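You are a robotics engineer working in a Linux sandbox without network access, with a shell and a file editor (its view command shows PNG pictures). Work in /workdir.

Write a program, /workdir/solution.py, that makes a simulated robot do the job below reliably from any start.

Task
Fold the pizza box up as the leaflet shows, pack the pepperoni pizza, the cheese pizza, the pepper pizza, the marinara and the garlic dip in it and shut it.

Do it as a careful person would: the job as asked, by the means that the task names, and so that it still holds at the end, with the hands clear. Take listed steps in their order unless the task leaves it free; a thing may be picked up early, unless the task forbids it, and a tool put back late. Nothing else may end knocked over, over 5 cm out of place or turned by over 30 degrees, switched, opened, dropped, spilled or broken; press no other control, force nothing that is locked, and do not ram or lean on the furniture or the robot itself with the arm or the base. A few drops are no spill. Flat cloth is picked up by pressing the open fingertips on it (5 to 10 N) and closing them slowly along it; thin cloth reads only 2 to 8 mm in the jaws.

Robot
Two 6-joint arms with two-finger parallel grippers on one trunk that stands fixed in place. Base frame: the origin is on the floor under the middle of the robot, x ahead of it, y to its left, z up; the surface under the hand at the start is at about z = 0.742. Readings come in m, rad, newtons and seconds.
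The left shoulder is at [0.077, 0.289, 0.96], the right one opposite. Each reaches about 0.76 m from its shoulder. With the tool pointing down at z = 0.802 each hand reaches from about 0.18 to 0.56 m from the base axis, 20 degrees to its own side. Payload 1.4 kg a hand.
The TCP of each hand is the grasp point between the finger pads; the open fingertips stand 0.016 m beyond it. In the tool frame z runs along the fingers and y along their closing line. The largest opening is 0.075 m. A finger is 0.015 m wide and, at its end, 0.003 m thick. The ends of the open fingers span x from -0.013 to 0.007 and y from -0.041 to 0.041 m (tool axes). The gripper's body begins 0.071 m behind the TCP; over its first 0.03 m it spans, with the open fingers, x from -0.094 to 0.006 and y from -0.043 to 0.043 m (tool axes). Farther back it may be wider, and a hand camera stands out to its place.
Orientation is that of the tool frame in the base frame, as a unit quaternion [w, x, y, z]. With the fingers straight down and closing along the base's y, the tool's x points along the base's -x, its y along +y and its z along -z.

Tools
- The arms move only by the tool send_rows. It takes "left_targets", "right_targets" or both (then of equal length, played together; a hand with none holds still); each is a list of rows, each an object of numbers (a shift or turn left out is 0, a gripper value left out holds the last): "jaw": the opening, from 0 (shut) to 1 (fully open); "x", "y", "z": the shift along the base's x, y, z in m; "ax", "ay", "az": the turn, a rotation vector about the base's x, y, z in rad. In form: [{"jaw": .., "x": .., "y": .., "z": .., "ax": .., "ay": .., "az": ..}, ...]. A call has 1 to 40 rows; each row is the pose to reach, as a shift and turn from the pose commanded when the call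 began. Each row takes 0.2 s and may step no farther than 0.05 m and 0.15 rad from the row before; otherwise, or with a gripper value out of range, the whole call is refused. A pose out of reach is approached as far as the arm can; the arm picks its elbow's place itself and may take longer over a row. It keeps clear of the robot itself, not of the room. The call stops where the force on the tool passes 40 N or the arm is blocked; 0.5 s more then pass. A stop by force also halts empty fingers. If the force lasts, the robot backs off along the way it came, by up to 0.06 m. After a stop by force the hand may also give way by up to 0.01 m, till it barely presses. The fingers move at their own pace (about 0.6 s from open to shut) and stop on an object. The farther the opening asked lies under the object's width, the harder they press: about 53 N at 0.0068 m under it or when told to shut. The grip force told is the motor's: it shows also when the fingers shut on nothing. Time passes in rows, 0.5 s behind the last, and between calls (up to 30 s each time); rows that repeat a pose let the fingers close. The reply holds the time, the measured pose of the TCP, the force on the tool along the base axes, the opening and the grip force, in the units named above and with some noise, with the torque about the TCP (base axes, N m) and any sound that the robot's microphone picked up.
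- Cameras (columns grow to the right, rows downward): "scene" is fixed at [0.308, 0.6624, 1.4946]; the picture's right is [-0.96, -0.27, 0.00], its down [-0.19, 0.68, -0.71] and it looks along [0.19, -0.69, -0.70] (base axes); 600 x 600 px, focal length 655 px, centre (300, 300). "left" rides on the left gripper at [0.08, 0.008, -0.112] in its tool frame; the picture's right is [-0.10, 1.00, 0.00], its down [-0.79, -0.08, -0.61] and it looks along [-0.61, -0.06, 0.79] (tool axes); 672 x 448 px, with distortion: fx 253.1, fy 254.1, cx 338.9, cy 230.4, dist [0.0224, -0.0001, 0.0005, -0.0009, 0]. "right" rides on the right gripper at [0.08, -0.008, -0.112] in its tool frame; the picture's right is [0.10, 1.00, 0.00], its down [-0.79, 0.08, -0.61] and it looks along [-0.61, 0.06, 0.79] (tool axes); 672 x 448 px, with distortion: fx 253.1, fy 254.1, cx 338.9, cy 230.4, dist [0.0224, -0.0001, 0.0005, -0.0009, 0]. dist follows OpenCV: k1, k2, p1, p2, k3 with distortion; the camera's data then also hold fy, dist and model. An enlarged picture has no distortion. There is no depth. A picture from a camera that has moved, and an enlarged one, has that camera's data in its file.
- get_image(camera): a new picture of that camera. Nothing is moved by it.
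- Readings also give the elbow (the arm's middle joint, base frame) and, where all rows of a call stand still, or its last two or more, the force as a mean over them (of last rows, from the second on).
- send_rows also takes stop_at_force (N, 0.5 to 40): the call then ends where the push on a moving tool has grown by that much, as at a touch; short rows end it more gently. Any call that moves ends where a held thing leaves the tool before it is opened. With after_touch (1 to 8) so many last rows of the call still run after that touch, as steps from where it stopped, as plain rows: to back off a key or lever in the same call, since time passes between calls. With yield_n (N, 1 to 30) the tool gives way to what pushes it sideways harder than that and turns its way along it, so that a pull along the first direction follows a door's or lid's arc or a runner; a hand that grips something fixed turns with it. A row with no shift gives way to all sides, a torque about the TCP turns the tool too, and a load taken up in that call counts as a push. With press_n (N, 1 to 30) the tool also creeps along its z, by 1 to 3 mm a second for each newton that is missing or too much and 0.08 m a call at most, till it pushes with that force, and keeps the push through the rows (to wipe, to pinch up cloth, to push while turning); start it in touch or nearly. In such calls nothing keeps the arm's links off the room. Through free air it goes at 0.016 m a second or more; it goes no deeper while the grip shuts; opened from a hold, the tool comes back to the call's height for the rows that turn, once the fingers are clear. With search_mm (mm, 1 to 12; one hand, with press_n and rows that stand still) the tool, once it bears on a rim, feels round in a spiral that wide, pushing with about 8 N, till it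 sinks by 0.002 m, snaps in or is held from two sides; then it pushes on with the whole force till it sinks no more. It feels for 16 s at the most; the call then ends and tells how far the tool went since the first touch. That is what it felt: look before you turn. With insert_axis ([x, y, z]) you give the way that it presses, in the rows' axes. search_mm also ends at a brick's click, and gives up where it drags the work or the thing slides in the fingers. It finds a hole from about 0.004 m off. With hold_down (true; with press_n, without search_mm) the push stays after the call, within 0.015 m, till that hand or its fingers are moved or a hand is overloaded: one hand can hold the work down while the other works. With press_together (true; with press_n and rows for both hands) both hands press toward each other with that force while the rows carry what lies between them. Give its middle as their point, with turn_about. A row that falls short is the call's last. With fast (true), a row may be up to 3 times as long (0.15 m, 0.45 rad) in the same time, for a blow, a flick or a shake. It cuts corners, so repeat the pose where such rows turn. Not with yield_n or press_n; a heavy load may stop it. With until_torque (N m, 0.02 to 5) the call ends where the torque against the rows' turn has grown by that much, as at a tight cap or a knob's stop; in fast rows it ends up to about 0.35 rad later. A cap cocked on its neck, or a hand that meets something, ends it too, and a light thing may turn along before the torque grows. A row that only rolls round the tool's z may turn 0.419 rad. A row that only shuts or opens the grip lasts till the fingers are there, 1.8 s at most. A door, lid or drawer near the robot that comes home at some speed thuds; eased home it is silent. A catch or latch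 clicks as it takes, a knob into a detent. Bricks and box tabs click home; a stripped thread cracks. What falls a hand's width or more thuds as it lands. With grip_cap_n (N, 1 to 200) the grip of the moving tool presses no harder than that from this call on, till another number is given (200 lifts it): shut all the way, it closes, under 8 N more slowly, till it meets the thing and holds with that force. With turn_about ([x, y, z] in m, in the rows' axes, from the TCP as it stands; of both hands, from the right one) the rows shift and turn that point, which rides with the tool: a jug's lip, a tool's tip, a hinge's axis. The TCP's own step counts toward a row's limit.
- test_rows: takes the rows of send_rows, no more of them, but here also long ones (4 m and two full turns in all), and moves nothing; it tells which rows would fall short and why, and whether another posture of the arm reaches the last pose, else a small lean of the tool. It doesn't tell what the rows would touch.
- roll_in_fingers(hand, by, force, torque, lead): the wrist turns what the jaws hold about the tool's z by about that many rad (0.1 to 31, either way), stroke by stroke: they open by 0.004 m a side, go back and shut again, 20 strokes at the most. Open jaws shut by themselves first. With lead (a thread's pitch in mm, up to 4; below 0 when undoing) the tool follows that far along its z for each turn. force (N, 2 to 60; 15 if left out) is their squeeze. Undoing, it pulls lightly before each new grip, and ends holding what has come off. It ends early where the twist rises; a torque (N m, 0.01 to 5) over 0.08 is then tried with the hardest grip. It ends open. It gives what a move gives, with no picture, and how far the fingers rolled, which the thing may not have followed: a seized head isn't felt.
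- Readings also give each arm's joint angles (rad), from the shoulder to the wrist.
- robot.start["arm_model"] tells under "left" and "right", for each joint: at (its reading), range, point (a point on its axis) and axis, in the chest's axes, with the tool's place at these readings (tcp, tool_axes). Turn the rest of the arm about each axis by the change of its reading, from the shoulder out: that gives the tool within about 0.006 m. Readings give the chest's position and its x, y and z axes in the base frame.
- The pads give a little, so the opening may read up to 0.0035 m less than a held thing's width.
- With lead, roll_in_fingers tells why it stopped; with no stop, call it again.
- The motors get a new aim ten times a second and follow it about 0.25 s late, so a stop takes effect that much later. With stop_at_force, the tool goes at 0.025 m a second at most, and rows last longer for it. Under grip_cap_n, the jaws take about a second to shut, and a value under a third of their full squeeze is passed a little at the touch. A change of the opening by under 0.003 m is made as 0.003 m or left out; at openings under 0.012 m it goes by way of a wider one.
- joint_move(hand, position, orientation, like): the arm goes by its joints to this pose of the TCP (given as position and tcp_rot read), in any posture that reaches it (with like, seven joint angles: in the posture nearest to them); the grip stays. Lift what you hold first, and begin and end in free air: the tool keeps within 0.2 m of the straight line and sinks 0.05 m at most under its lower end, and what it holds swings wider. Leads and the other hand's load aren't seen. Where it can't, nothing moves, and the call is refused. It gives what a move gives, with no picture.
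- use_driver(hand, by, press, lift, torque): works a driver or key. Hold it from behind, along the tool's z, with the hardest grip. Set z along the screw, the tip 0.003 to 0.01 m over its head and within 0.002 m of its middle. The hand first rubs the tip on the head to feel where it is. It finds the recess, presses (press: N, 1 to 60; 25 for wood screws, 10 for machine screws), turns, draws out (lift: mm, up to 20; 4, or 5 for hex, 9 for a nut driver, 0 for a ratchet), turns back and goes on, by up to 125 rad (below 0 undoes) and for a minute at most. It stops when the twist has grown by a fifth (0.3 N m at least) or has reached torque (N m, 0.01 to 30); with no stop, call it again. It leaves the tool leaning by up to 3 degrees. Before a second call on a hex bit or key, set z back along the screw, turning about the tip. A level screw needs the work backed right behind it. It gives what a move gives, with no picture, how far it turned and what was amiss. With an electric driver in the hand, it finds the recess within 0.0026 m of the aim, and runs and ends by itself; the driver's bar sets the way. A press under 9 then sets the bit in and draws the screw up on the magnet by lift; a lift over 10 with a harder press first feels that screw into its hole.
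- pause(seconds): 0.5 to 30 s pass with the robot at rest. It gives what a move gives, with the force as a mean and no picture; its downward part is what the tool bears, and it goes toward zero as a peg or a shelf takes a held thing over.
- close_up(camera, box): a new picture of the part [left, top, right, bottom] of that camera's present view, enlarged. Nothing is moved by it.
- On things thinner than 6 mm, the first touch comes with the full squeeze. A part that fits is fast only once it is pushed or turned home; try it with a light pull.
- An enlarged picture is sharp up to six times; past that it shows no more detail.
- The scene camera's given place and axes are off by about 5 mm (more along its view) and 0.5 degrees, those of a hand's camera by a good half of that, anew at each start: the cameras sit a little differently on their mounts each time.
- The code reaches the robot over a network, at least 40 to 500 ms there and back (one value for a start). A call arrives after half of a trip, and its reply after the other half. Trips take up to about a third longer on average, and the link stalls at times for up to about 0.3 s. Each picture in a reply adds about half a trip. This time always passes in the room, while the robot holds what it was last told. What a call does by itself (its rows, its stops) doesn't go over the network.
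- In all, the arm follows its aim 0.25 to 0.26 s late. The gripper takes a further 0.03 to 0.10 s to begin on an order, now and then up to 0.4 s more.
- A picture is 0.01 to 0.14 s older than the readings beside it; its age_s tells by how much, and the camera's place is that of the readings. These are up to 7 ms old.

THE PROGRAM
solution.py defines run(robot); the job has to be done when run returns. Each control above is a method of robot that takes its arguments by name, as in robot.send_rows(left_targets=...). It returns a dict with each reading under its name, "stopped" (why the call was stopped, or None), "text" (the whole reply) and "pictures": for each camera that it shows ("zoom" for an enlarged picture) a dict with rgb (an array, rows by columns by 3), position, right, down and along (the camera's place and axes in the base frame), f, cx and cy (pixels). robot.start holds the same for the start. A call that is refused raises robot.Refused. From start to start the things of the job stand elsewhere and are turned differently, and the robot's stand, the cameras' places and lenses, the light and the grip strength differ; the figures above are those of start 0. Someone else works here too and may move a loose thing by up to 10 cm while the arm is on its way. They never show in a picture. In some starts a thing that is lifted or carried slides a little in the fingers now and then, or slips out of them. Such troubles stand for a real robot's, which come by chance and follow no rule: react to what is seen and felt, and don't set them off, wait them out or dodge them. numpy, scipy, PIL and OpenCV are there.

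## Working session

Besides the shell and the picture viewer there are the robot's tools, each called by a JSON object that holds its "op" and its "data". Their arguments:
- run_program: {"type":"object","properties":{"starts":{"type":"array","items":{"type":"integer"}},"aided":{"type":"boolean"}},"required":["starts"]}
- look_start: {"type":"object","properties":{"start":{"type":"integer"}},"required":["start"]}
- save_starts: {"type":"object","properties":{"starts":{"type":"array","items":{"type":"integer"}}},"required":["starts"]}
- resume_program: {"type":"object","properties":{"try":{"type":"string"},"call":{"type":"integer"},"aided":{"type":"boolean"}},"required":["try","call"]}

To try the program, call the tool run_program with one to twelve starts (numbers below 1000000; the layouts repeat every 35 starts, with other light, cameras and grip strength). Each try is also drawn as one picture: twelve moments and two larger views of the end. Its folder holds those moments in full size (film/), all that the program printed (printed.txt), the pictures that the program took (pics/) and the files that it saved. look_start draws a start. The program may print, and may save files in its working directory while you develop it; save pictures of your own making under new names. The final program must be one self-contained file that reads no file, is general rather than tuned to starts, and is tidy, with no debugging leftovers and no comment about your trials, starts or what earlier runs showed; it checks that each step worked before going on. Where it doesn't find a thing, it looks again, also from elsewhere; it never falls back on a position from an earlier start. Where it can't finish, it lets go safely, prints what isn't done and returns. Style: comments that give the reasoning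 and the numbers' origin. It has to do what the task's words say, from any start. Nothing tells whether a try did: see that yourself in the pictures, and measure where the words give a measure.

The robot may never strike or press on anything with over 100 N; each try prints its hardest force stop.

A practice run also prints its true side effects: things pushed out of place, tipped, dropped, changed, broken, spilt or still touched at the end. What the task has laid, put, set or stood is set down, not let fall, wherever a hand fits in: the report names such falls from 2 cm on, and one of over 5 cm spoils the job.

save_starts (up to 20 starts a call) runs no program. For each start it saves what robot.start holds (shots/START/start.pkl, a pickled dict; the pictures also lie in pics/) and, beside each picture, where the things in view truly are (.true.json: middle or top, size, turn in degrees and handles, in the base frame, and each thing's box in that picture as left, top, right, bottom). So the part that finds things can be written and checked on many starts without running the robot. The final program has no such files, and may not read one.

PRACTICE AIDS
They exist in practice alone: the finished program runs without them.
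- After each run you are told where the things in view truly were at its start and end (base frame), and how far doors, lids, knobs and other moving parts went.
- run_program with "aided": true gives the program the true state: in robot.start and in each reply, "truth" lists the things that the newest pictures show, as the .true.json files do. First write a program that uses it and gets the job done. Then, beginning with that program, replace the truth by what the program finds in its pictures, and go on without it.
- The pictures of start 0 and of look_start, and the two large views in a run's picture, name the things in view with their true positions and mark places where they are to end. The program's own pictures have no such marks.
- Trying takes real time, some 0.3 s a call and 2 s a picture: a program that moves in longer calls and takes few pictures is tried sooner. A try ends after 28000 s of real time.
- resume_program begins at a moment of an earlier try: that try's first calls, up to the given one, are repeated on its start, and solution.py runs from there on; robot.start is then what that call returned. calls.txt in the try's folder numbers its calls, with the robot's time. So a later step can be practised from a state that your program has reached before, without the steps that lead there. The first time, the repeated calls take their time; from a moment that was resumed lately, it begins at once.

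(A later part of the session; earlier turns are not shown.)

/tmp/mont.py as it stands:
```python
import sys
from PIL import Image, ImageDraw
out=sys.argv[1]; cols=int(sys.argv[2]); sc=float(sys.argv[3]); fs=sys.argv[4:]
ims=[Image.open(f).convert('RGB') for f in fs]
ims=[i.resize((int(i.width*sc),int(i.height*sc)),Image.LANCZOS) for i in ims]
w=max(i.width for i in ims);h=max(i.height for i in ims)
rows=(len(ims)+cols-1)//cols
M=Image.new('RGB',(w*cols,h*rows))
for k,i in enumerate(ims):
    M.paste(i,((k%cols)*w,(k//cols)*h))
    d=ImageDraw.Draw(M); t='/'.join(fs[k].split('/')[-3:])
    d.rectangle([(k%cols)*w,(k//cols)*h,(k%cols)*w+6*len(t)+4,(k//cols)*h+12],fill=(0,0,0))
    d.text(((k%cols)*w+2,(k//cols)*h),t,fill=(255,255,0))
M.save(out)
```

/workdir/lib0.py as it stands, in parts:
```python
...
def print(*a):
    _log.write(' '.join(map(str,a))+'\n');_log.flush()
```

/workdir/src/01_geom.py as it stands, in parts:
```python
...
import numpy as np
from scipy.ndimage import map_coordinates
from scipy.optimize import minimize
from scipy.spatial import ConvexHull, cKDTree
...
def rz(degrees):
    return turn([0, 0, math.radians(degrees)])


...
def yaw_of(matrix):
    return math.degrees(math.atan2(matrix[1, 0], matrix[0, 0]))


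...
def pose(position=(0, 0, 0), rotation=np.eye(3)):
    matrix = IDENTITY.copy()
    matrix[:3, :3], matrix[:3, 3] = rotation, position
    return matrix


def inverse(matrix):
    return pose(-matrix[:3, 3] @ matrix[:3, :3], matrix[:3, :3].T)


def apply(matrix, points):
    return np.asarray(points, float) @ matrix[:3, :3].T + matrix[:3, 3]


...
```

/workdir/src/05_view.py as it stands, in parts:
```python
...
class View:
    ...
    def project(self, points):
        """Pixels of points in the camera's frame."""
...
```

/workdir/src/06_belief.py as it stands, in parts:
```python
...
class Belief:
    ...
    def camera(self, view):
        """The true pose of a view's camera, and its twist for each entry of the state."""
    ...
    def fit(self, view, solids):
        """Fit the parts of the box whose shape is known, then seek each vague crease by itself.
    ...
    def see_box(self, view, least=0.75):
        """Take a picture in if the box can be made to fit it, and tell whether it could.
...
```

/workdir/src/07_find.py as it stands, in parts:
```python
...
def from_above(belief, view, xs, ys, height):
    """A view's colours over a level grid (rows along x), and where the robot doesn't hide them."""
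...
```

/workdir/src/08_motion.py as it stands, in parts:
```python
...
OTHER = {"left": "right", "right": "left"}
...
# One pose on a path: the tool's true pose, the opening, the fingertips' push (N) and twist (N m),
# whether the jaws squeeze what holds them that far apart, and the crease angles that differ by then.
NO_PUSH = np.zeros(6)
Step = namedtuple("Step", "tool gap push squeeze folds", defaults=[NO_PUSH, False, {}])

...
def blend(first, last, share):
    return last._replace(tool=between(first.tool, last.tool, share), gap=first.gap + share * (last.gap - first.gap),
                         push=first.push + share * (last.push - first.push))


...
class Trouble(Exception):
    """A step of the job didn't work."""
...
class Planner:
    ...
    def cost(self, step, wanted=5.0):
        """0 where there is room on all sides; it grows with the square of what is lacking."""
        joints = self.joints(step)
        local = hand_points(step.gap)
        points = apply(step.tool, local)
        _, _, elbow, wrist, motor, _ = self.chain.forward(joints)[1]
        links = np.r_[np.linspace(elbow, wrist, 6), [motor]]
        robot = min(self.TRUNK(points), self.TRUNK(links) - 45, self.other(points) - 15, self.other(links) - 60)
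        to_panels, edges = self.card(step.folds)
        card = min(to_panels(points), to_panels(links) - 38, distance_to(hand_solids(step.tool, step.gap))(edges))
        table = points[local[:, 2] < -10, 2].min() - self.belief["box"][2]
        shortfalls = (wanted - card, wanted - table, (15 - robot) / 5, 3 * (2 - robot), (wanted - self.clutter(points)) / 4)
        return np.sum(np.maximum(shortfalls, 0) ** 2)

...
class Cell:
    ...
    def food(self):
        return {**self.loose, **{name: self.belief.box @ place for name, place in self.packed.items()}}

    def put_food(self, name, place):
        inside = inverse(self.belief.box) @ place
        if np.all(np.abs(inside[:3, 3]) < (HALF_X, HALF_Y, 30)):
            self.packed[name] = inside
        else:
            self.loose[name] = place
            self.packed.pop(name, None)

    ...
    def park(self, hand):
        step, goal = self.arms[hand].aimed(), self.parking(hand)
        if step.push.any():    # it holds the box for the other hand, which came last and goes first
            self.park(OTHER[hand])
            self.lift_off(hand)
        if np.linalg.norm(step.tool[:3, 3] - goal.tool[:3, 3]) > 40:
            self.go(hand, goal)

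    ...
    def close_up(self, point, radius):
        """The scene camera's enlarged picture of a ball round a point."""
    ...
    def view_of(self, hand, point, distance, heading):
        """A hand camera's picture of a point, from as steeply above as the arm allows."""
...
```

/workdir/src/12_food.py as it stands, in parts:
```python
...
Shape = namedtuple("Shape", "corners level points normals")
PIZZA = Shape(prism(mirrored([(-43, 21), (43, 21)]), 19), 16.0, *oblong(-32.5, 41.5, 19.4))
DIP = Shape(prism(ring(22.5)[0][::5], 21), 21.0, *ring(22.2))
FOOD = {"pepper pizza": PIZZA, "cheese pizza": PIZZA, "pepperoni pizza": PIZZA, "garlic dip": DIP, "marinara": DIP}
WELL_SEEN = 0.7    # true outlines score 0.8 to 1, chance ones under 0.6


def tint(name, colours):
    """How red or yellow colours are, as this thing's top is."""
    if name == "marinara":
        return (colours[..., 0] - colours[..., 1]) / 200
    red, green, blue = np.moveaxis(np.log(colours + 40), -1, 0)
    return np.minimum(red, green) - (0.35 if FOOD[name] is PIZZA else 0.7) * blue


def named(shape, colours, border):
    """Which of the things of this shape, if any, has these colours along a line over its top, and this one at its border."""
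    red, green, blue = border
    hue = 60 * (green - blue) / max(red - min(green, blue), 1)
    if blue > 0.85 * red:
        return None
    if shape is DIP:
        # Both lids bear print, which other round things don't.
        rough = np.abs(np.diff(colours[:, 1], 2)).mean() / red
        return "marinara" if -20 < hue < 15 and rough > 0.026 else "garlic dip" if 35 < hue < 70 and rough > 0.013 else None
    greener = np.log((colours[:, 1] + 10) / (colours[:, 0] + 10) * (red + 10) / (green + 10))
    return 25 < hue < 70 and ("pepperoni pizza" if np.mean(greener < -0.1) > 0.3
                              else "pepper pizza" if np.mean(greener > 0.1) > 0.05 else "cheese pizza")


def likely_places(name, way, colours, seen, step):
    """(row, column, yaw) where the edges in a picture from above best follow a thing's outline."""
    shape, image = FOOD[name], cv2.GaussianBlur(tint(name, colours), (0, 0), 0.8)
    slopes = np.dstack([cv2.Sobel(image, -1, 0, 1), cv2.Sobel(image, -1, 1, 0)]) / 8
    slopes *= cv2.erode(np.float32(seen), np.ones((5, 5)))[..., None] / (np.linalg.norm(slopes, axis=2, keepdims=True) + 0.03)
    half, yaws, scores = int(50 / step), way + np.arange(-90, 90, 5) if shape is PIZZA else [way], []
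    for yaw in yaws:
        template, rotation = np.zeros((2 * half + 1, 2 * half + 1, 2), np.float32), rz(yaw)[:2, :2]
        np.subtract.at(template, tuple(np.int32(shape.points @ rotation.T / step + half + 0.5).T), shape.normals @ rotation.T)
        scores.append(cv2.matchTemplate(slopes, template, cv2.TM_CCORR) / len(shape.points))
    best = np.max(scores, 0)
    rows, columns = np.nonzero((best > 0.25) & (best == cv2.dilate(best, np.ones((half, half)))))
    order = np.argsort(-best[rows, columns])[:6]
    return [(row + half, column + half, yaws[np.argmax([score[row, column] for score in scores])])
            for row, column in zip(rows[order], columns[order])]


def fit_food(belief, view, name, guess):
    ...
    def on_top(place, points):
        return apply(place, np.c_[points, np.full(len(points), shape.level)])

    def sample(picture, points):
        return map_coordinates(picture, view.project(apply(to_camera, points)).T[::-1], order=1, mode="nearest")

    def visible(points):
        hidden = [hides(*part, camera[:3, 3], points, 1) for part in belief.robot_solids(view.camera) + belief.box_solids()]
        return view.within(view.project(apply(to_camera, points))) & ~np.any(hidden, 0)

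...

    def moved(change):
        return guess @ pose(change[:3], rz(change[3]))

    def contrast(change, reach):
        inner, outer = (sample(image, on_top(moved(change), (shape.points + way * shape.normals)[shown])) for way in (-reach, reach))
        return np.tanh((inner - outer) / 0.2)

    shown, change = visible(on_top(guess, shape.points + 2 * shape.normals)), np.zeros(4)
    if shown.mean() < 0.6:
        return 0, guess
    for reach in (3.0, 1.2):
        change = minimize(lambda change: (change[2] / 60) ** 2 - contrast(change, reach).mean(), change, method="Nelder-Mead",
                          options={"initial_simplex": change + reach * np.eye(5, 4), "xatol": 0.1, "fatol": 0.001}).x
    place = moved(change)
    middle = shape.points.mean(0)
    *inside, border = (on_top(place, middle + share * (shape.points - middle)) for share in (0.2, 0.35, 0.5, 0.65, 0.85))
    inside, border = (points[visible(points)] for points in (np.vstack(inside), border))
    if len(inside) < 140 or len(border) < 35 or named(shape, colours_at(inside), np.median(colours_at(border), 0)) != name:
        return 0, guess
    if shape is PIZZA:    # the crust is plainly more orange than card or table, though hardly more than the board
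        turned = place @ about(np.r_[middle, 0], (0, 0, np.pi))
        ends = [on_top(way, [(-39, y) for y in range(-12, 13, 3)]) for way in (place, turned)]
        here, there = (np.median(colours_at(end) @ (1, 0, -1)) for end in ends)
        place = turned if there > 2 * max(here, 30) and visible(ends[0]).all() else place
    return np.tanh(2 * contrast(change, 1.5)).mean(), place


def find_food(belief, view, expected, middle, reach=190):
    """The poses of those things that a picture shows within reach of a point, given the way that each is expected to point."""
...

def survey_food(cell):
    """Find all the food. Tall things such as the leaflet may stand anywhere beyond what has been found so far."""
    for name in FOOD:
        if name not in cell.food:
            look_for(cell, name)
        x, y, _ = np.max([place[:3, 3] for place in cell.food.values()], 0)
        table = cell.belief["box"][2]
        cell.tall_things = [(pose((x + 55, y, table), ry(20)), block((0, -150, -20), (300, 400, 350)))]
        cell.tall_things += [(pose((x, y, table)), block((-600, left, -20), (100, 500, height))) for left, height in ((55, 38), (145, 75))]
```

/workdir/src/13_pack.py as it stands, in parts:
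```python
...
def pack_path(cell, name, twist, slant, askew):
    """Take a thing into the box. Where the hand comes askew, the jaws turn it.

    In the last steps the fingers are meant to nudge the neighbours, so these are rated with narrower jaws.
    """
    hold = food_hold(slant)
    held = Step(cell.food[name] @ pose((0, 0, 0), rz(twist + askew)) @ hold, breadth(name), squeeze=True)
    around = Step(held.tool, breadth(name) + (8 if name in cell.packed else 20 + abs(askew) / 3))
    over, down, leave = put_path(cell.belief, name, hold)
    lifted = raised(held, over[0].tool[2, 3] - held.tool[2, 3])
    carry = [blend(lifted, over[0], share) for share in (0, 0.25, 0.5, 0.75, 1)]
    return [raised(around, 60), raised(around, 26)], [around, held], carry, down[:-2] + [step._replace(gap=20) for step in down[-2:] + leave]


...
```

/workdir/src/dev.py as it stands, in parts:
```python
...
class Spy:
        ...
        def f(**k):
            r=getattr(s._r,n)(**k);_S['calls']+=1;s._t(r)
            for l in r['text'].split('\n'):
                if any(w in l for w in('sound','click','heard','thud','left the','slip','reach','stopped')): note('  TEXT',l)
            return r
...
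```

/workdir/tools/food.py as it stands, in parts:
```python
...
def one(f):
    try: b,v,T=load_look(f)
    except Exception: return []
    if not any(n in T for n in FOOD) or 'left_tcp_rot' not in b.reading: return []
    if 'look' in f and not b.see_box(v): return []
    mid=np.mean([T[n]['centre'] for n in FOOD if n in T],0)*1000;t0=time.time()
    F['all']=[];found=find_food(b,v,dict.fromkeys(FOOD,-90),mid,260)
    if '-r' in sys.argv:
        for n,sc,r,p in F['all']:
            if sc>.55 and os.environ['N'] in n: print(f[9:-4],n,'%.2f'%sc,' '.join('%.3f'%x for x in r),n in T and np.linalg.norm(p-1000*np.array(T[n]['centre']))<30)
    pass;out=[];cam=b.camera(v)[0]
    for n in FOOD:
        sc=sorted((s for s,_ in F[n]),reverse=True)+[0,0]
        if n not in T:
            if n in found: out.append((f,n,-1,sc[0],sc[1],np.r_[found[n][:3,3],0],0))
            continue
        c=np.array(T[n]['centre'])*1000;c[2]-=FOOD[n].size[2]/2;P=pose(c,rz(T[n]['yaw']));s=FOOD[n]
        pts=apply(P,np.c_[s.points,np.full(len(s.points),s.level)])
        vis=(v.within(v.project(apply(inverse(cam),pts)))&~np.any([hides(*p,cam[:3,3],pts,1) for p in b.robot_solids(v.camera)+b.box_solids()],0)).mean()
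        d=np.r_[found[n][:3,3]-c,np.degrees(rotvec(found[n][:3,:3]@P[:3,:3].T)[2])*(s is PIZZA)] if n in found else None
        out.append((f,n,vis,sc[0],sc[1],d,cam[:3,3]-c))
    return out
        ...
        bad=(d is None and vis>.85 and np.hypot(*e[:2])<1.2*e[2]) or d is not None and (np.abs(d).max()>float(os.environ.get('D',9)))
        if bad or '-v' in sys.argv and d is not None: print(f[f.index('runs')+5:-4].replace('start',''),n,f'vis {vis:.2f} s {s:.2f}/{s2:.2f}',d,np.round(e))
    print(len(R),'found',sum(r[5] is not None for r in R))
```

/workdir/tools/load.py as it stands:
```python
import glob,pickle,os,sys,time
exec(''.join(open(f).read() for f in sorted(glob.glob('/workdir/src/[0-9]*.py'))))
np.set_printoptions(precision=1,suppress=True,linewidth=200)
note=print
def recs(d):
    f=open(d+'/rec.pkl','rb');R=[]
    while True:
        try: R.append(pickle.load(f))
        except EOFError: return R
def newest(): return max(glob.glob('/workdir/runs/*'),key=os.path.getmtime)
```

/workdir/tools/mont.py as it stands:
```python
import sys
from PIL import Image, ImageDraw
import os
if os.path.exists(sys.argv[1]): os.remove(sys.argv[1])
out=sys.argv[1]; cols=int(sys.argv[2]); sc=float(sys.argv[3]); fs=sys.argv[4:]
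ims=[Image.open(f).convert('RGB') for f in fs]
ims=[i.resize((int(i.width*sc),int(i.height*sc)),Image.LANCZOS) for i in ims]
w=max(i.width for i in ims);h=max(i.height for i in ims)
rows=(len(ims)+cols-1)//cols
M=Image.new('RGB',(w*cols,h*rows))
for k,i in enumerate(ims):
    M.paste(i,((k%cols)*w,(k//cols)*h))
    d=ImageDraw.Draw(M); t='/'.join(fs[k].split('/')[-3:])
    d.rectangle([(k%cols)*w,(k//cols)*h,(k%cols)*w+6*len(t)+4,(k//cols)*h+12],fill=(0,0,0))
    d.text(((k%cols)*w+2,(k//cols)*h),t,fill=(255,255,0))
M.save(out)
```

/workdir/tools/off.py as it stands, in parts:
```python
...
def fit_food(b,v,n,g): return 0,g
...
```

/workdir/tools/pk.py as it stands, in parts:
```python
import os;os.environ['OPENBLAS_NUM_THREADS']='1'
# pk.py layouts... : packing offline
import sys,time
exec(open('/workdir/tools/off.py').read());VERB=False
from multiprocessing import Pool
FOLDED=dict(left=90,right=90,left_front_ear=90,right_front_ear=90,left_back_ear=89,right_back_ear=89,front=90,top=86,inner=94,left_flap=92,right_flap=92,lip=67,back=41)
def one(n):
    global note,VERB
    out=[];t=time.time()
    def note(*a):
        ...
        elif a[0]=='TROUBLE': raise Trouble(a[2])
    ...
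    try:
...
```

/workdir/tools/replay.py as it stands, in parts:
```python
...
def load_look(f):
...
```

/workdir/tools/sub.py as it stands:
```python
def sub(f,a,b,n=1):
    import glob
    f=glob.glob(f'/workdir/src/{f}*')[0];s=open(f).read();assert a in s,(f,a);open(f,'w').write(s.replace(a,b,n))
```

```bash
cd /workdir && grep -v "^out of" runs/075_start10/log.txt | sed -e 's/  */ /g' -e 's/\[ /[/g' | cut -c1-170 | sed -n '151,160p'; cd runs/075_start10; python3 ../../tools/mont.py ../../v/m.png 3 0.75 food_573.jpg food_594.jpg food_733.jpg fit_525_right.jpg fit_739_left.jpg food_766.jpg
```

```text
 food 769l garlic0.95d(-2 4 5) pepper0.73d(-84 111 22)
TROUBLE pack the garlic dip no arm can get at the garlic dip
 look 772_left q=0.86 E top=83(86) 
JOB pack the garlic dip #0 -> -inf
 look 774_left q=0.85 E inner=97(93) 
 food 774l garlic0.95d(-2 3 4)
TROUBLE pack the garlic dip no arm can get at the garlic dip
 look 777_left q=0.87 E top=83(86) 
JOB pack the garlic dip #1 -> -inf
 look 779_left q=0.84 E top=83(86) inner=97(93) 
```

View /workdir/v/m.png

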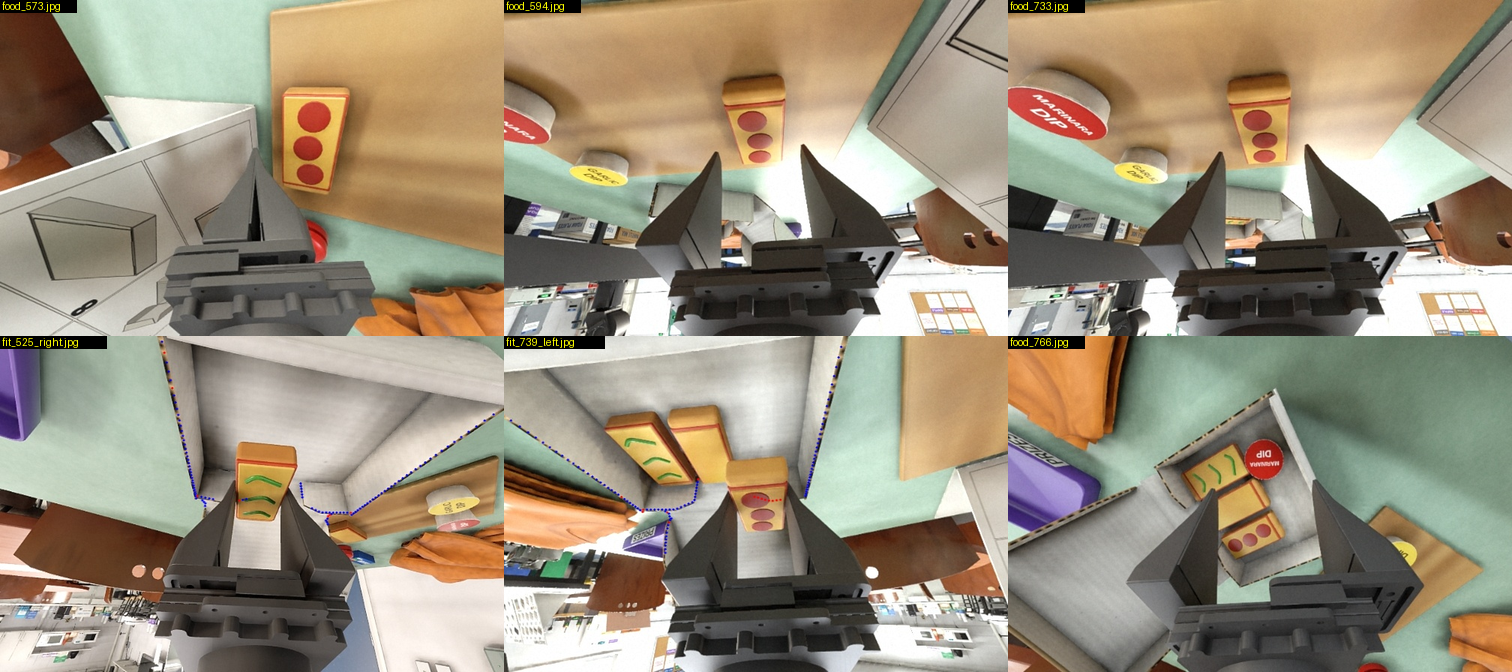

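```bash
cd /workdir
cat > /tmp/a.py <<'E'
exec(open('/workdir/tools/replay.py').read().split("if __name__")[0])
F={'rough':0}
def tell_food(n,fits): F[n]=fits
tiles=[]
for k,n in ((573,'pepperoni pizza'),(594,'pepperoni pizza'),(733,'pepperoni pizza'),(551,'cheese pizza')):
    b,v,T=load_look(glob.glob(f'runs/075_start10/food_{k}_*.pkl')[0]);cam=b.camera(v)[0]
    c=np.array(T[n]['centre'])*1000+(-1.5,5,2-9.5);P=pose(c,rz(T[n]['yaw']))
    find_food(b,v,{n:-90},c);print(k,[(round(float(s),2),np.round(p[:3,3]-c).tolist()) for s,p in F[n]][:3])
    s,p=fit_food(b,v,n,P);print('  from truth',round(s,2),p[:3,3]-c)
    X,Y=np.meshgrid(np.arange(-55,55,.25),np.arange(-32,32,.25),indexing='ij')
    px=v.project(apply(inverse(cam)@P,np.stack([X,Y,X*0+16],-1))).astype(np.float32)
    im=cv2.remap(v.rgb,px,None,cv2.INTER_CUBIC);t=tint(n,np.float32(im));t=np.uint8(np.clip((t-np.median(t))*200+128,0,255))
    im=im[...,::-1].copy()
    for x,y in PIZZA.points: cv2.circle(im,(int((y+32)*4),int((x+55)*4)),1,(255,0,0),-1)
    tiles.append(np.vstack([im,np.dstack([t]*3)]))
cv2.imwrite('v/m.png',np.hstack(tiles))
E
python3 /tmp/a.py
```

```text
573 [(0.66, [1.0, -4.0, -5.0]), (0.0, [74.0, -22.0, -3.0]), (0.0, [120.0, -26.0, -3.0])]
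  from truth 0.66 [ 0.4 -4.1 -3. ]
594 [(0.66, [-1.0, 9.0, -4.0]), (0.0, [46.0, 22.0, -3.0]), (0.0, [-104.0, -6.0, -3.0])]
  from truth 0.41 [1.5 4.1 5.7]
733 [(0.7, [-0.0, 7.0, -4.0]), (0.0, [-132.0, -26.0, -3.0]), (0.0, [-34.0, -14.0, -3.0])]
  from truth 0.72 [-1.3 -3.8 -0.5]
551 [(0.8, [-2.0, -4.0, -2.0]), (0.0, [74.0, 8.0, -2.0]), (0.44, [-137.0, -26.0, 1.0])]
  from truth 0.8 [-1.7 -4.2 -2.3]
```

View /workdir/v/m.png

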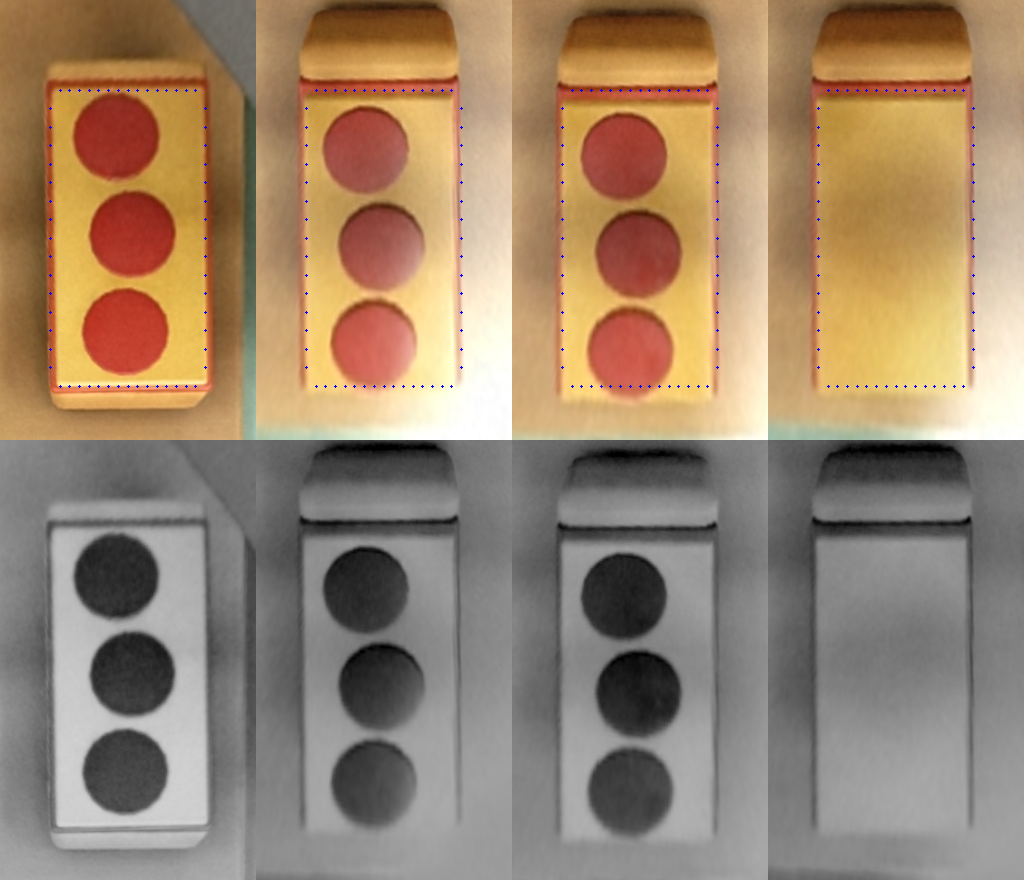

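```bash
cd /workdir && cat > /tmp/e.py <<'E'
exec(open('/workdir/tools/sub.py').read())
s=open('src/12_food.py').read()
a=s.index('def tint');b=s.index('def named')
s=s[:a]+'''def tint(name, colours):
    """How much redder than grey colours are, or how much yellower than board and crust (whose hue is 33 degrees)."""
    red, green, blue = np.moveaxis(colours, -1, 0)
    return (red - green) / 3 if name == "marinara" else np.minimum(green - 0.5 * red - 0.5 * blue, red - green + 20)


'''+s[b:]
s=s.replace('keepdims=True) + 0.03)','keepdims=True) + 3)')
a=s.index('    def moved(change)');b=s.index('    middle = shape.points.mean(0)')
s=s[:a]+'''    shown, place = visible(on_top(guess, shape.points + 2 * shape.normals)), guess
    if shown.mean() < 0.6:
        return 0, guess
    points, normals, spacing, half = shape.points[shown], shape.normals[shown], 0.33, 50
    across = points[:, None] + normals[:, None] * spacing * np.arange(-half, half + 1)[:, None]
    for stride in (2.0, 0.8, 0.3):
        # How steeply the tint falls on the way out across each point, and how far each change would move that point.
        profiles = sample(image, on_top(place, across.reshape(-1, 2))).reshape(len(points), -1)
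        falls = np.maximum(-gaussian_filter1d(profiles, 1.5, order=1) / spacing, 0)
        eye = apply(inverse(place), camera[:3, 3])
        slopes = np.c_[normals, np.sum((points - eye[:2]) * normals, 1) / (eye[2] - shape.level),
                       np.radians(points[:, 0] * normals[:, 1] - points[:, 1] * normals[:, 0])]
        changes = stride * CHANGES * (1, 1, 1, shape is PIZZA)
        index = np.clip(np.int32(changes @ slopes.T / spacing + half + 0.5), 0, 2 * half)
        merits = gaussian_filter1d(np.log1p(falls / 5), 1.5 * stride)[np.arange(len(points)), index].mean(1)
        best = np.argmax(merits - ((place[2, 3] + changes[:, 2] - guess[2, 3]) / 40) ** 2)
        place = place @ pose(changes[best, :3], rz(changes[best, 3]))
    score = np.tanh(falls[np.arange(len(points)), index[best]] / 5).mean()
'''+s[b:]
s=s.replace("np.tanh(2 * contrast(change, 1.5)).mean()","score")
s=s.replace('''WELL_SEEN = 0.7''','''CHANGES = np.array(list(itertools.product(range(-3, 4), repeat=4)))    # steps in x, y, z and yaw
WELL_SEEN = 0.7''')
open('src/12_food.py','w').write(s)
sub('01','import map_coordinates\nfrom scipy.optimize import minimize','import gaussian_filter1d, map_coordinates')
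s=open('tools/food.py').read().replace("F={}","F={'rough':[0]}").replace("dict.fromkeys(FOOD,-90)","{n:T[n]['yaw'] if n in T else -90 for n in FOOD}")
s=s.replace("        out.append((f,n,vis","        if d is not None: d[:3]-={'7':(10,3,0),'5':(-4,2,0),'10':(-1,4,1),'16':(4,0,0)}.get(f.split('start')[1].split('/')[0],0)\n        out.append((f,n,vis")
open('tools/food.py','w').write(s)
E
python3 /tmp/e.py; grep -n minimize src/*.py; python3 /tmp/a.py; time D=5 python3 tools/food.py 'runs/074_start*/food*' 'runs/075_start10/food_[57]*pkl'
```

```text
573 [(0.9, [1.0, 1.0, -2.0]), (0.0, [40.0, -22.0, -3.0]), (0.0, [-50.0, 6.0, -3.0])]
  from truth 0.93 [ 0.6  0.7 -1. ]
594 [(0.75, [-2.0, -4.0, -4.0]), (0.0, [-98.0, -6.0, -3.0])]
  from truth 0.76 [-2.  -4.3 -4. ]
733 [(0.71, [-4.0, -24.0, -5.0]), (0.61, [-1.0, -1.0, -6.0]), (0.33, [-137.0, -11.0, -2.0])]
  from truth 0.77 [-1.4 -5.1 -2.9]
551 [(0.79, [-2.0, -5.0, -4.0]), (0.37, [-143.0, -29.0, -3.0]), (0.64, [71.0, -6.0, 3.0])]
  from truth 0.83 [-1.4 -3.3 -2.2]multiprocessing.pool.RemoteTraceback: 
"""
Traceback (most recent call last):
  File "/workdir/tools/food.py", line 23, in one
    c=np.array(T[n]['centre'])*1000;c[2]-=FOOD[n].size[2]/2;P=pose(c,rz(T[n]['yaw']));s=FOOD[n]
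                                          ^^^^^^^^^^^^
AttributeError: 'Shape' object has no attribute 'size'
"""

The above exception was the direct cause of the following exception:

Traceback (most recent call last):
  File "/workdir/tools/food.py", line 31, in <module>
    R=sum(Pool(2).map(one,sorted(sum((glob.glob(g) for g in sys.argv[1:] if g[0]!='-'),[]))),[])
          ~~~~~~~~~~~^^^^^^^^^^^^^^^^^^^^^^^^^^^^^^^^^^^^^^^^^^^^^^^^^^^^^^^^^^^^^^^^^^^^^^^
AttributeError: 'Shape' object has no attribute 'size'

real	0m2.603s
user	0m4.544s
sys	0m0.060s
```

```bash
cd /workdir && sed -i 's/FOOD\[n\].size\[2\]\/2/T[n]["size"][2]*500/' tools/food.py && sed -i 's/oblong(-32.5, 41.5, 19.4)/oblong(-33, 41, 19)/' src/12_food.py && python3 /tmp/a.py | grep truth; time D=5 python3 tools/food.py 'runs/074_start*/food*' 'runs/075_start10/food_[57]*pkl'
```

```text
  from truth 0.96 [ 0.3 -0.3  0.3]
  from truth 0.78 [-1.5 -2.5 -1.4]
  from truth 0.8 [-1.2 -3.3 -0.6]
  from truth 0.85 [-1.4 -2.8 -1.4]
074_0/food_021_left pepper pizza vis 1.00 s 0.85/0.00 [ 2.5 -3.9 -5.2  0. ] [-128.   88.  286.]
074_0/food_021_left cheese pizza vis 1.00 s 0.70/0.53 [ 4.2 -5.4 -5.2 -0.6] [-202.   92.  286.]
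074_0/food_027_left pepperoni pizza vis 0.90 s 0.29/0.00 None [-177.   59.  165.]
074_0/food_029_scene pepperoni pizza vis 1.00 s 0.78/0.35 [ 3.7 -6.  -4.4  0. ] [-287.  645.  750.]
074_16/food_021_left pepper pizza vis 1.00 s 0.83/0.00 [-0.2 -3.6 -5.5  0. ] [-148.   84.  289.]
074_16/food_021_left cheese pizza vis 1.00 s 0.68/0.54 None [-222.   84.  289.]
074_16/food_025_left marinara vis 1.00 s 0.62/0.00 None [-112.  -13.  172.]
074_16/food_029_scene cheese pizza vis 0.45 s 0.76/0.32 [20.4  5.3 -9.2 87.8] [-321.  711.  728.]
074_16/food_029_scene pepperoni pizza vis 1.00 s 0.76/0.32 [ 5.4 -1.9 -2.   0. ] [-395.  711.  728.]
074_5/food_021_left pepper pizza vis 1.00 s 0.68/0.40 None [-216.   45.  290.]
074_5/food_029_scene pepper pizza vis 1.00 s 0.87/0.36 [ 1.6 -5.1 -3.  -0.3] [-277.  754.  637.]
074_5/food_029_scene cheese pizza vis 1.00 s 0.82/0.00 [ 2.9 -5.6 -3.9 -0.3] [-351.  752.  637.]
074_7/food_022_left cheese pizza vis 1.00 s 0.49/0.35 None [-238.   46.  277.]
074_7/food_022_left pepperoni pizza vis 1.00 s 0.00/0.00 None [-311.   51.  277.]
075_10/food_505_left garlic dip vis 1.00 s 0.54/0.28 None [-28.  83. 240.]
075_10/food_510_left pepperoni pizza vis 0.93 s 0.64/0.45 None [-172.   90.  206.]
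075_10/food_515_left pepperoni pizza vis 1.00 s 0.53/0.39 None [-226.   25.  248.]
075_10/food_534_left pepper pizza vis 1.00 s 0.38/0.00 None [-172.   81.  163.]
075_10/food_537_left pepperoni pizza vis 1.00 s 0.62/0.36 None [-185.   33.  235.]
075_10/food_551_left marinara vis 0.63 s 0.97/0.00 [-6.2 -4.1 -4.2  0. ] [153.  71. 114.]
075_10/food_594_left garlic dip vis 1.00 s 0.81/0.00 [-5.  -3.5 -2.7  0. ] [187. 149. 115.]
075_10/food_717_left pepperoni pizza vis 1.00 s 0.68/0.00 None [ 18. 127. 115.]
075_10/food_723_left pepperoni pizza vis 1.00 s 0.68/0.00 None [ 17. 126. 115.]
075_10/food_733_left pepperoni pizza vis 1.00 s 0.70/0.00 [ -3.6 -20.2  -2.1   0. ] [ 16. 126. 115.]
075_10/food_733_left garlic dip vis 1.00 s 0.71/0.00 [-7.  -6.2 -3.4  0. ] [148. 151. 115.]
075_10/food_750_left garlic dip vis 1.00 s 0.54/0.46 None [-42. 135. 245.]
075_10/food_769_left pepper pizza vis 1.00 s 0.81/0.00 [ -4.    1.3  -0.  180. ] [-59. 323. 255.]
075_10/food_769_left pepperoni pizza vis 0.87 s 0.56/0.55 None [-120.  243.  255.]
075_10/food_774_left pepper pizza vis 1.00 s 0.81/0.00 [ -6.    2.2   1.3 179.2] [-56. 319. 253.]
075_10/food_779_left pepper pizza vis 1.00 s 0.83/0.50 [ -5.6   0.5   0.  179.7] [-56. 317. 253.]
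075_10/food_779_left pepperoni pizza vis 0.92 s 0.57/0.52 None [-117.  237.  253.]
075_10/food_784_left pepper pizza vis 1.00 s 0.82/0.52 [ -5.4   0.3  -0.2 180. ] [-59. 319. 256.]
075_10/food_788_left pepper pizza vis 1.00 s 0.81/0.51 [ -5.8   0.2  -0.2 180. ] [-59. 319. 258.]
305 found 134
real	0m17.995s
user	0m34.632s
sys	0m0.199s
```

```bash
cd /workdir && cat > /tmp/e.py <<'E'
exec(open('/workdir/tools/sub.py').read())
s=open('src/12_food.py').read()
a=s.index('def tint');b=s.index('def named')
s=s[:a]+'''def tint(name, colours):
    """How red or yellow colours are, as this thing's top is."""
    if name == "marinara":
        return (colours[..., 0] - colours[..., 1]) / 200
    red, green, blue = np.moveaxis(np.log(colours + 40), -1, 0)
    return np.minimum(red, green) - float(os.environ['A']) * red - float(os.environ['B']) * blue


'''+s[b:]
s=s.replace('keepdims=True) + 3)','keepdims=True) + 0.02)').replace('np.log1p(falls / 5)','np.log1p(falls / 0.03)')
s=s.replace('''    score = np.tanh(falls[np.arange(len(points)), index[best]] / 5).mean()
''','''    score = np.tanh(gaussian_filter1d(falls, 3)[np.arange(len(points)), index[best]] / 0.025).mean()
''')
open('src/12_food.py','w').write(s)
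s=open('tools/food.py').read()
s=s.replace("        if bad or '-v'","        if '-q' not in sys.argv and bad or '-v'")
s+='''    G=[r for r in R if r[2]>.85 and np.hypot(*r[6][:2])<1.2*r[6][2]];ok=[r for r in G if r[5] is not None and np.abs(r[5][:3]).max()<9]
    print('due',len(G),'ok',len(ok),'scores',np.round(np.sort([r[3] for r in ok])[[0,2,5,10,30]]*100),'false',np.round(np.sort([r[3] for r in R if r[5] is not None and np.abs(r[5][:3]).max()>12])[::-1][:8]*100),'second',np.round(np.sort([r[4] for r in R])[::-1][:4]*100),'rms',np.sqrt(np.mean([r[5][:3]**2 for r in ok],0)))
'''
open('tools/food.py','w').write(s)
E
python3 /tmp/e.py; for ab in "0 0.35" "0 0.55" "0.25 0.45" "0.2 0.6"; do set -- $ab; echo $ab; A=$1 B=$2 python3 tools/food.py -q 'runs/074_start*/food*' 'runs/075_start10/food_[57]*pkl' | tail -1; done
```

```text
0 0.35
due 110 ok 100 scores [81. 84. 91. 95. 99.] false [90. 85. 83. 79. 78. 78. 77. 77.] second [75. 75. 72. 71.] rms [1.7 1.7 2.3]
0 0.55
due 110 ok 98 scores [81. 88. 91. 93. 97.] false [96. 92. 83. 81. 81. 81. 79. 79.] second [75. 74. 72. 72.] rms [1.3 1.6 2.3]
0.25 0.45
due 110 ok 99 scores [76. 80. 83. 87. 95.] false [93. 88. 78. 77. 77. 75. 75. 75.] second [67. 66. 63. 62.] rms [1.6 1.7 2.2]
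0.2 0.6
due 110 ok 97 scores [75. 76. 81. 85. 94.] false [92. 86. 82. 82. 81. 80. 79. 79.] second [70. 69. 68. 67.] rms [1.3 1.6 2.2]
```

```bash
cd /workdir && sed -i "s/ - float(os.environ\['A'\]) \* red - float(os.environ\['B'\]) \* blue/ - 0.4 * blue/; s/WELL_SEEN = 0.7 .*/WELL_SEEN = 0.82    # true outlines score 0.85 to 1, chance ones under 0.8/" src/12_food.py; D=6.5 python3 tools/food.py 'runs/074_start*/food*' 'runs/075_start10/food_[57]*pkl';python3 /tmp/a.py
```

```text
074_16/food_025_left marinara vis 1.00 s 0.81/0.00 None [-112.  -13.  172.]
074_5/food_023_left pepper pizza vis 0.62 s 0.97/0.00 [ 0.3  9.4  1.4 -0.8] [-110.    5.  212.]
074_7/food_022_left pepperoni pizza vis 1.00 s 0.00/0.00 None [-311.   51.  277.]
075_10/food_513_left cheese pizza vis 0.00 s 0.89/0.00 [59.7 52.1 -3.  89.4] [-48.  -9. 149.]
075_10/food_534_left pepper pizza vis 1.00 s 0.00/0.00 None [-172.   81.  163.]
075_10/food_537_left pepper pizza vis 0.63 s 0.86/0.00 [ 7.6 15.3  9.   2.7] [-69. 308. 240.]
075_10/food_591_left cheese pizza vis 0.62 s 0.99/0.63 [1.5 7.4 6.8 0. ] [ 26. 310. 237.]
075_10/food_594_left pepperoni pizza vis 1.00 s 0.75/0.00 None [ 16. 128. 115.]
075_10/food_717_left pepperoni pizza vis 1.00 s 0.78/0.00 None [ 18. 127. 115.]
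075_10/food_723_left pepperoni pizza vis 1.00 s 0.78/0.00 None [ 17. 126. 115.]
075_10/food_733_left pepperoni pizza vis 1.00 s 0.79/0.00 None [ 16. 126. 115.]
075_10/food_750_left pepper pizza vis 1.00 s 0.97/0.62 [ -6.1   9.9   5.7 180. ] [-50. 392. 250.]
075_10/food_766_left cheese pizza vis 0.67 s 0.94/0.00 [-7.7  4.9  6.8  1. ] [-105.   17.  251.]
075_10/food_766_left pepperoni pizza vis 0.93 s 0.84/0.00 [  -1.9    0.5    2.8 -178.2] [-138.  -22.  251.]
075_10/food_769_left pepper pizza vis 1.00 s 0.98/0.00 [ -5.4   8.4   5.4 180. ] [-59. 323. 255.]
075_10/food_769_left pepperoni pizza vis 0.87 s 0.81/0.00 None [-120.  243.  255.]
075_10/food_774_left pepper pizza vis 1.00 s 0.98/0.00 [ -6.7   6.4   4.6 179.5] [-56. 319. 253.]
075_10/food_774_left pepperoni pizza vis 0.90 s 0.79/0.00 None [-117.  239.  253.]
075_10/food_779_left pepper pizza vis 1.00 s 0.99/0.00 [ -6.7   5.9   4.2 179.2] [-56. 317. 253.]
075_10/food_779_left pepperoni pizza vis 0.92 s 0.80/0.00 None [-117.  237.  253.]
075_10/food_784_left pepper pizza vis 1.00 s 0.99/0.00 [ -6.6   5.6   3.9 180. ] [-59. 319. 256.]
075_10/food_784_left pepperoni pizza vis 0.92 s 0.79/0.00 None [-120.  239.  256.]
075_10/food_788_left pepper pizza vis 1.00 s 0.99/0.58 [ -6.9   6.    4.3 180. ] [-59. 319. 258.]
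075_10/food_788_left pepperoni pizza vis 0.88 s 0.80/0.00 None [-120.  239.  258.]
305 found 142
due 110 ok 98 scores [84. 87. 93. 96. 98.] false [89. 86.] second [74. 74. 73. 72.] rms [1.4 1.6 2.3]
573 [(0.99, [0.0, -1.0, 1.0]), (0.0, [74.0, -24.0, -3.0]), (0.0, [132.0, -28.0, -3.0])]
  from truth 0.99 [ 0.2 -0.5  1. ]
594 [(0.75, [0.0, 18.0, -1.0]), (0.0, [46.0, 22.0, -3.0]), (0.0, [-104.0, -6.0, -3.0])]
  from truth 0.79 [-1.4 -2.2 -0.6]
733 [(0.79, [1.0, 15.0, -1.0]), (0.0, [-132.0, -26.0, -3.0]), (0.0, [70.0, 40.0, -3.0])]
  from truth 0.87 [-1.1 -3.1  0.3]
551 [(0.91, [-1.0, -3.0, -1.0]), (0.0, [74.0, 6.0, -2.0]), (0.52, [-145.0, -29.0, -3.0])]
  from truth 0.91 [-1.4 -2.1 -0.2]
```

```bash
cd /workdir && cat > /tmp/e.py <<'E'
exec(open('/workdir/tools/sub.py').read())
s=open('src/12_food.py').read()
a=s.index('    if shape is PIZZA:    # the crust');b=s.index('def survey_food')
s=s[:a]+'''    return score * min(shown.mean() + 0.15, 1), place


def find_food(belief, view, expected, middle, reach):
    """The poses of the food that a picture shows within reach of a point, or where it is expected."""
    step, found = 2.0, {}
    xs, ys = (np.arange(value - reach, value + reach, step) for value in middle[:2])
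    height = belief["box"][2] + 22    # the tops, be it on the board, on the table or in the box
    colours, seen = from_above(belief, view, xs, ys, height)
    for name, shape in FOOD.items():
        # A crust is hard to tell from the board. It is taken to start on the left; 8 mm of error would do no harm.
        way = yaw_of(expected[name]) if name in expected else -90
        fits = [fit_food(belief, view, name, pose((xs[row], ys[column], height - shape.level), rz(yaw)))
                for row, column, yaw in likely_places(name, way, colours, seen, step)]
        if name in expected:
            score, place = fit_food(belief, view, name, expected[name])
            fits.append((score + 0.12, place))
        score, place = max(fits, key=lambda fit: fit[0], default=(0, None))
        tell_food(name,fits)    # DEV
        if score > WELL_SEEN:
            found[name] = place
    return found


def note_food(cell, view, middle, reach=190):
    """Take in the food that a picture shows, and give its names."""
    found = find_food(cell.belief, view, cell.food, middle, reach)
    for name, place in found.items():
        cell.put_food(name, place)
    return set(found)


def look_for(cell, name):
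    """Look where a thing last was, also with the scene camera, and then at one part of the table after another."""
    last = [cell.food[name][:3, 3]] if name in cell.food else []
    spots = 3 * last + [apply(cell.lane, (x, y, 0)) for y in (250, 120, 380, 0) for x in (-20, 120, 260)]
    for number, spot in enumerate(spots):
        hand = "left" if spot[1] > -60 else "right"
        cell.park(OTHER[hand])
        with contextlib.suppress(Trouble):
            view = cell.view_of(hand, spot + (0, 0, 20), 220, (0, -60, 60)[number % 3])
            cell.belief.see_box(view)
            if name in note_food(cell, view, spot):
                return
        if number % 3 == 2 and name in note_food(cell, cell.close_up(spot, 330), spot, 330):
            return
    raise Trouble(f"the {name} isn't to be found")


'''+s[b:]
s=s.replace("WELL_SEEN = 0.82    # true outlines score 0.85 to 1, chance ones under 0.8","WELL_SEEN = 0.86    # true outlines mostly score over 0.9, chance ones under 0.75")
open('src/12_food.py','w').write(s)
# the carried thing in the collision check
sub('08','''# whether the jaws squeeze what holds them that far apart, and the crease angles that differ by then.''','''# whether the jaws squeeze what holds them that far apart, the crease angles that differ by then,
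# and the corners of what is carried, in the tool frame.''')
sub('08','"tool gap push squeeze folds", defaults=[NO_PUSH, False, {}])','"tool gap push squeeze folds load", defaults=[NO_PUSH, False, {}, np.zeros((0, 3))])')
sub('08','card = min(to_panels(points), to','card = min(to_panels(np.r_[points, apply(step.tool, step.load)]), to')
sub('13','''    carry = [blend(lifted, over[0], share) for share in (0, 0.25, 0.5, 0.75, 1)]''','''    carry = [blend(lifted, over[0], share)._replace(load=apply(inverse(hold), FOOD[name].corners)) for share in np.linspace(0, 1, 10)]''')
s=open('tools/food.py').read().replace("{n:T[n]['yaw'] if n in T else -90 for n in FOOD}","{n:pose(np.array(T[n]['centre'])*1000+(0,0,-10)+np.array({'7':(10,3,0),'5':(-4,2,0),'10':(-1,4,1),'16':(4,0,0)}.get(f.split('start')[1].split('/')[0],0))+np.array(eval(os.environ.get('O','2,-3,1'))),rz(T[n]['yaw']+2)) for n in FOOD if n in T}")
open('tools/food.py','w').write(s)
E
python3 /tmp/e.py; D=6.5 python3 tools/food.py 'runs/074_start*/food*' 'runs/075_start10/food_[57]*pkl'; O=5,30,0 D=12 python3 tools/food.py 'runs/074_start*/food*' 'runs/075_start10/food_[57]*pkl'
```

```text
074_5/food_023_left garlic dip vis 1.00 s 1.12/1.00 [-1.7  1.4  6.8  0. ] [-40.  47. 212.]
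074_5/food_027_left garlic dip vis 1.00 s 1.12/1.00 [-0.8  3.4  7.2  0. ] [-13.  90. 195.]
074_7/food_022_left pepperoni pizza vis 1.00 s 0.12/0.00 None [-311.   51.  277.]
074_7/food_022_left garlic dip vis 1.00 s 1.12/1.00 [-3.6  0.9  6.6  0. ] [-89.  75. 277.]
075_10/food_505_left garlic dip vis 1.00 s 1.12/1.00 [-2.   1.6  7.7  0. ] [-28.  83. 240.]
075_10/food_507_left garlic dip vis 1.00 s 1.12/1.00 [-1.9  2.4  8.8  0. ] [-28.  83. 240.]
075_10/food_510_left garlic dip vis 1.00 s 1.12/1.00 [1.2 2.5 6.8 0. ] [ 51. 105. 206.]
075_10/food_594_left garlic dip vis 1.00 s 1.11/0.96 [7.9 5.1 3.4 0. ] [187. 149. 115.]
075_10/food_733_left garlic dip vis 1.00 s 1.10/0.89 [6.8 4.9 4.6 0. ] [148. 151. 115.]
075_10/food_750_left garlic dip vis 1.00 s 1.12/1.00 [-2.3  4.6  9.3  0. ] [-42. 135. 245.]
075_10/food_769_left garlic dip vis 1.00 s 1.12/1.00 [-2.   1.3  8.1  0. ] [-51.  65. 250.]
075_10/food_779_left garlic dip vis 1.00 s 1.12/1.00 [-2.1  0.4  7.2  0. ] [-48.  59. 248.]
305 found 155
due 110 ok 108 scores [ 91.  98.  99. 101. 108.] false [] second [100. 100. 100. 100.] rms [1.6 1.5 3.3]
074_16/food_025_left marinara vis 1.00 s 0.81/0.12 None [-112.  -13.  172.]
074_7/food_022_left pepperoni pizza vis 1.00 s 0.12/0.00 None [-311.   51.  277.]
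075_10/food_534_left pepper pizza vis 1.00 s 0.50/0.12 None [-172.   81.  163.]
075_10/food_594_left pepperoni pizza vis 1.00 s 0.85/0.76 None [ 16. 128. 115.]
075_10/food_717_left pepperoni pizza vis 1.00 s 0.89/0.78 [ 1.4 21.   1.  -0.4] [ 18. 127. 115.]
075_10/food_723_left pepperoni pizza vis 1.00 s 0.88/0.77 [ 1.4 21.   1.8  0. ] [ 17. 126. 115.]
075_10/food_727_left pepperoni pizza vis 1.00 s 0.88/0.77 [ 1.5 21.9  1.1  0.2] [ 18. 138. 111.]
075_10/food_733_left pepperoni pizza vis 1.00 s 0.79/0.52 None [ 16. 126. 115.]
075_10/food_766_left pepperoni pizza vis 0.93 s 0.84/0.12 None [-138.  -22.  251.]
075_10/food_769_left pepperoni pizza vis 0.87 s 0.81/0.59 None [-120.  243.  255.]
075_10/food_774_left pepperoni pizza vis 0.90 s 0.79/0.12 None [-117.  239.  253.]
075_10/food_779_left pepperoni pizza vis 0.92 s 0.80/0.12 None [-117.  237.  253.]
075_10/food_784_left pepperoni pizza vis 0.92 s 0.80/0.12 None [-120.  239.  256.]
075_10/food_788_left pepperoni pizza vis 0.88 s 0.80/0.12 None [-120.  239.  258.]
305 found 135
due 110 ok 97 scores [87. 90. 94. 96. 99.] false [89. 88. 88.] second [83. 81. 79. 78.] rms [1.5 1.5 2.2]
```

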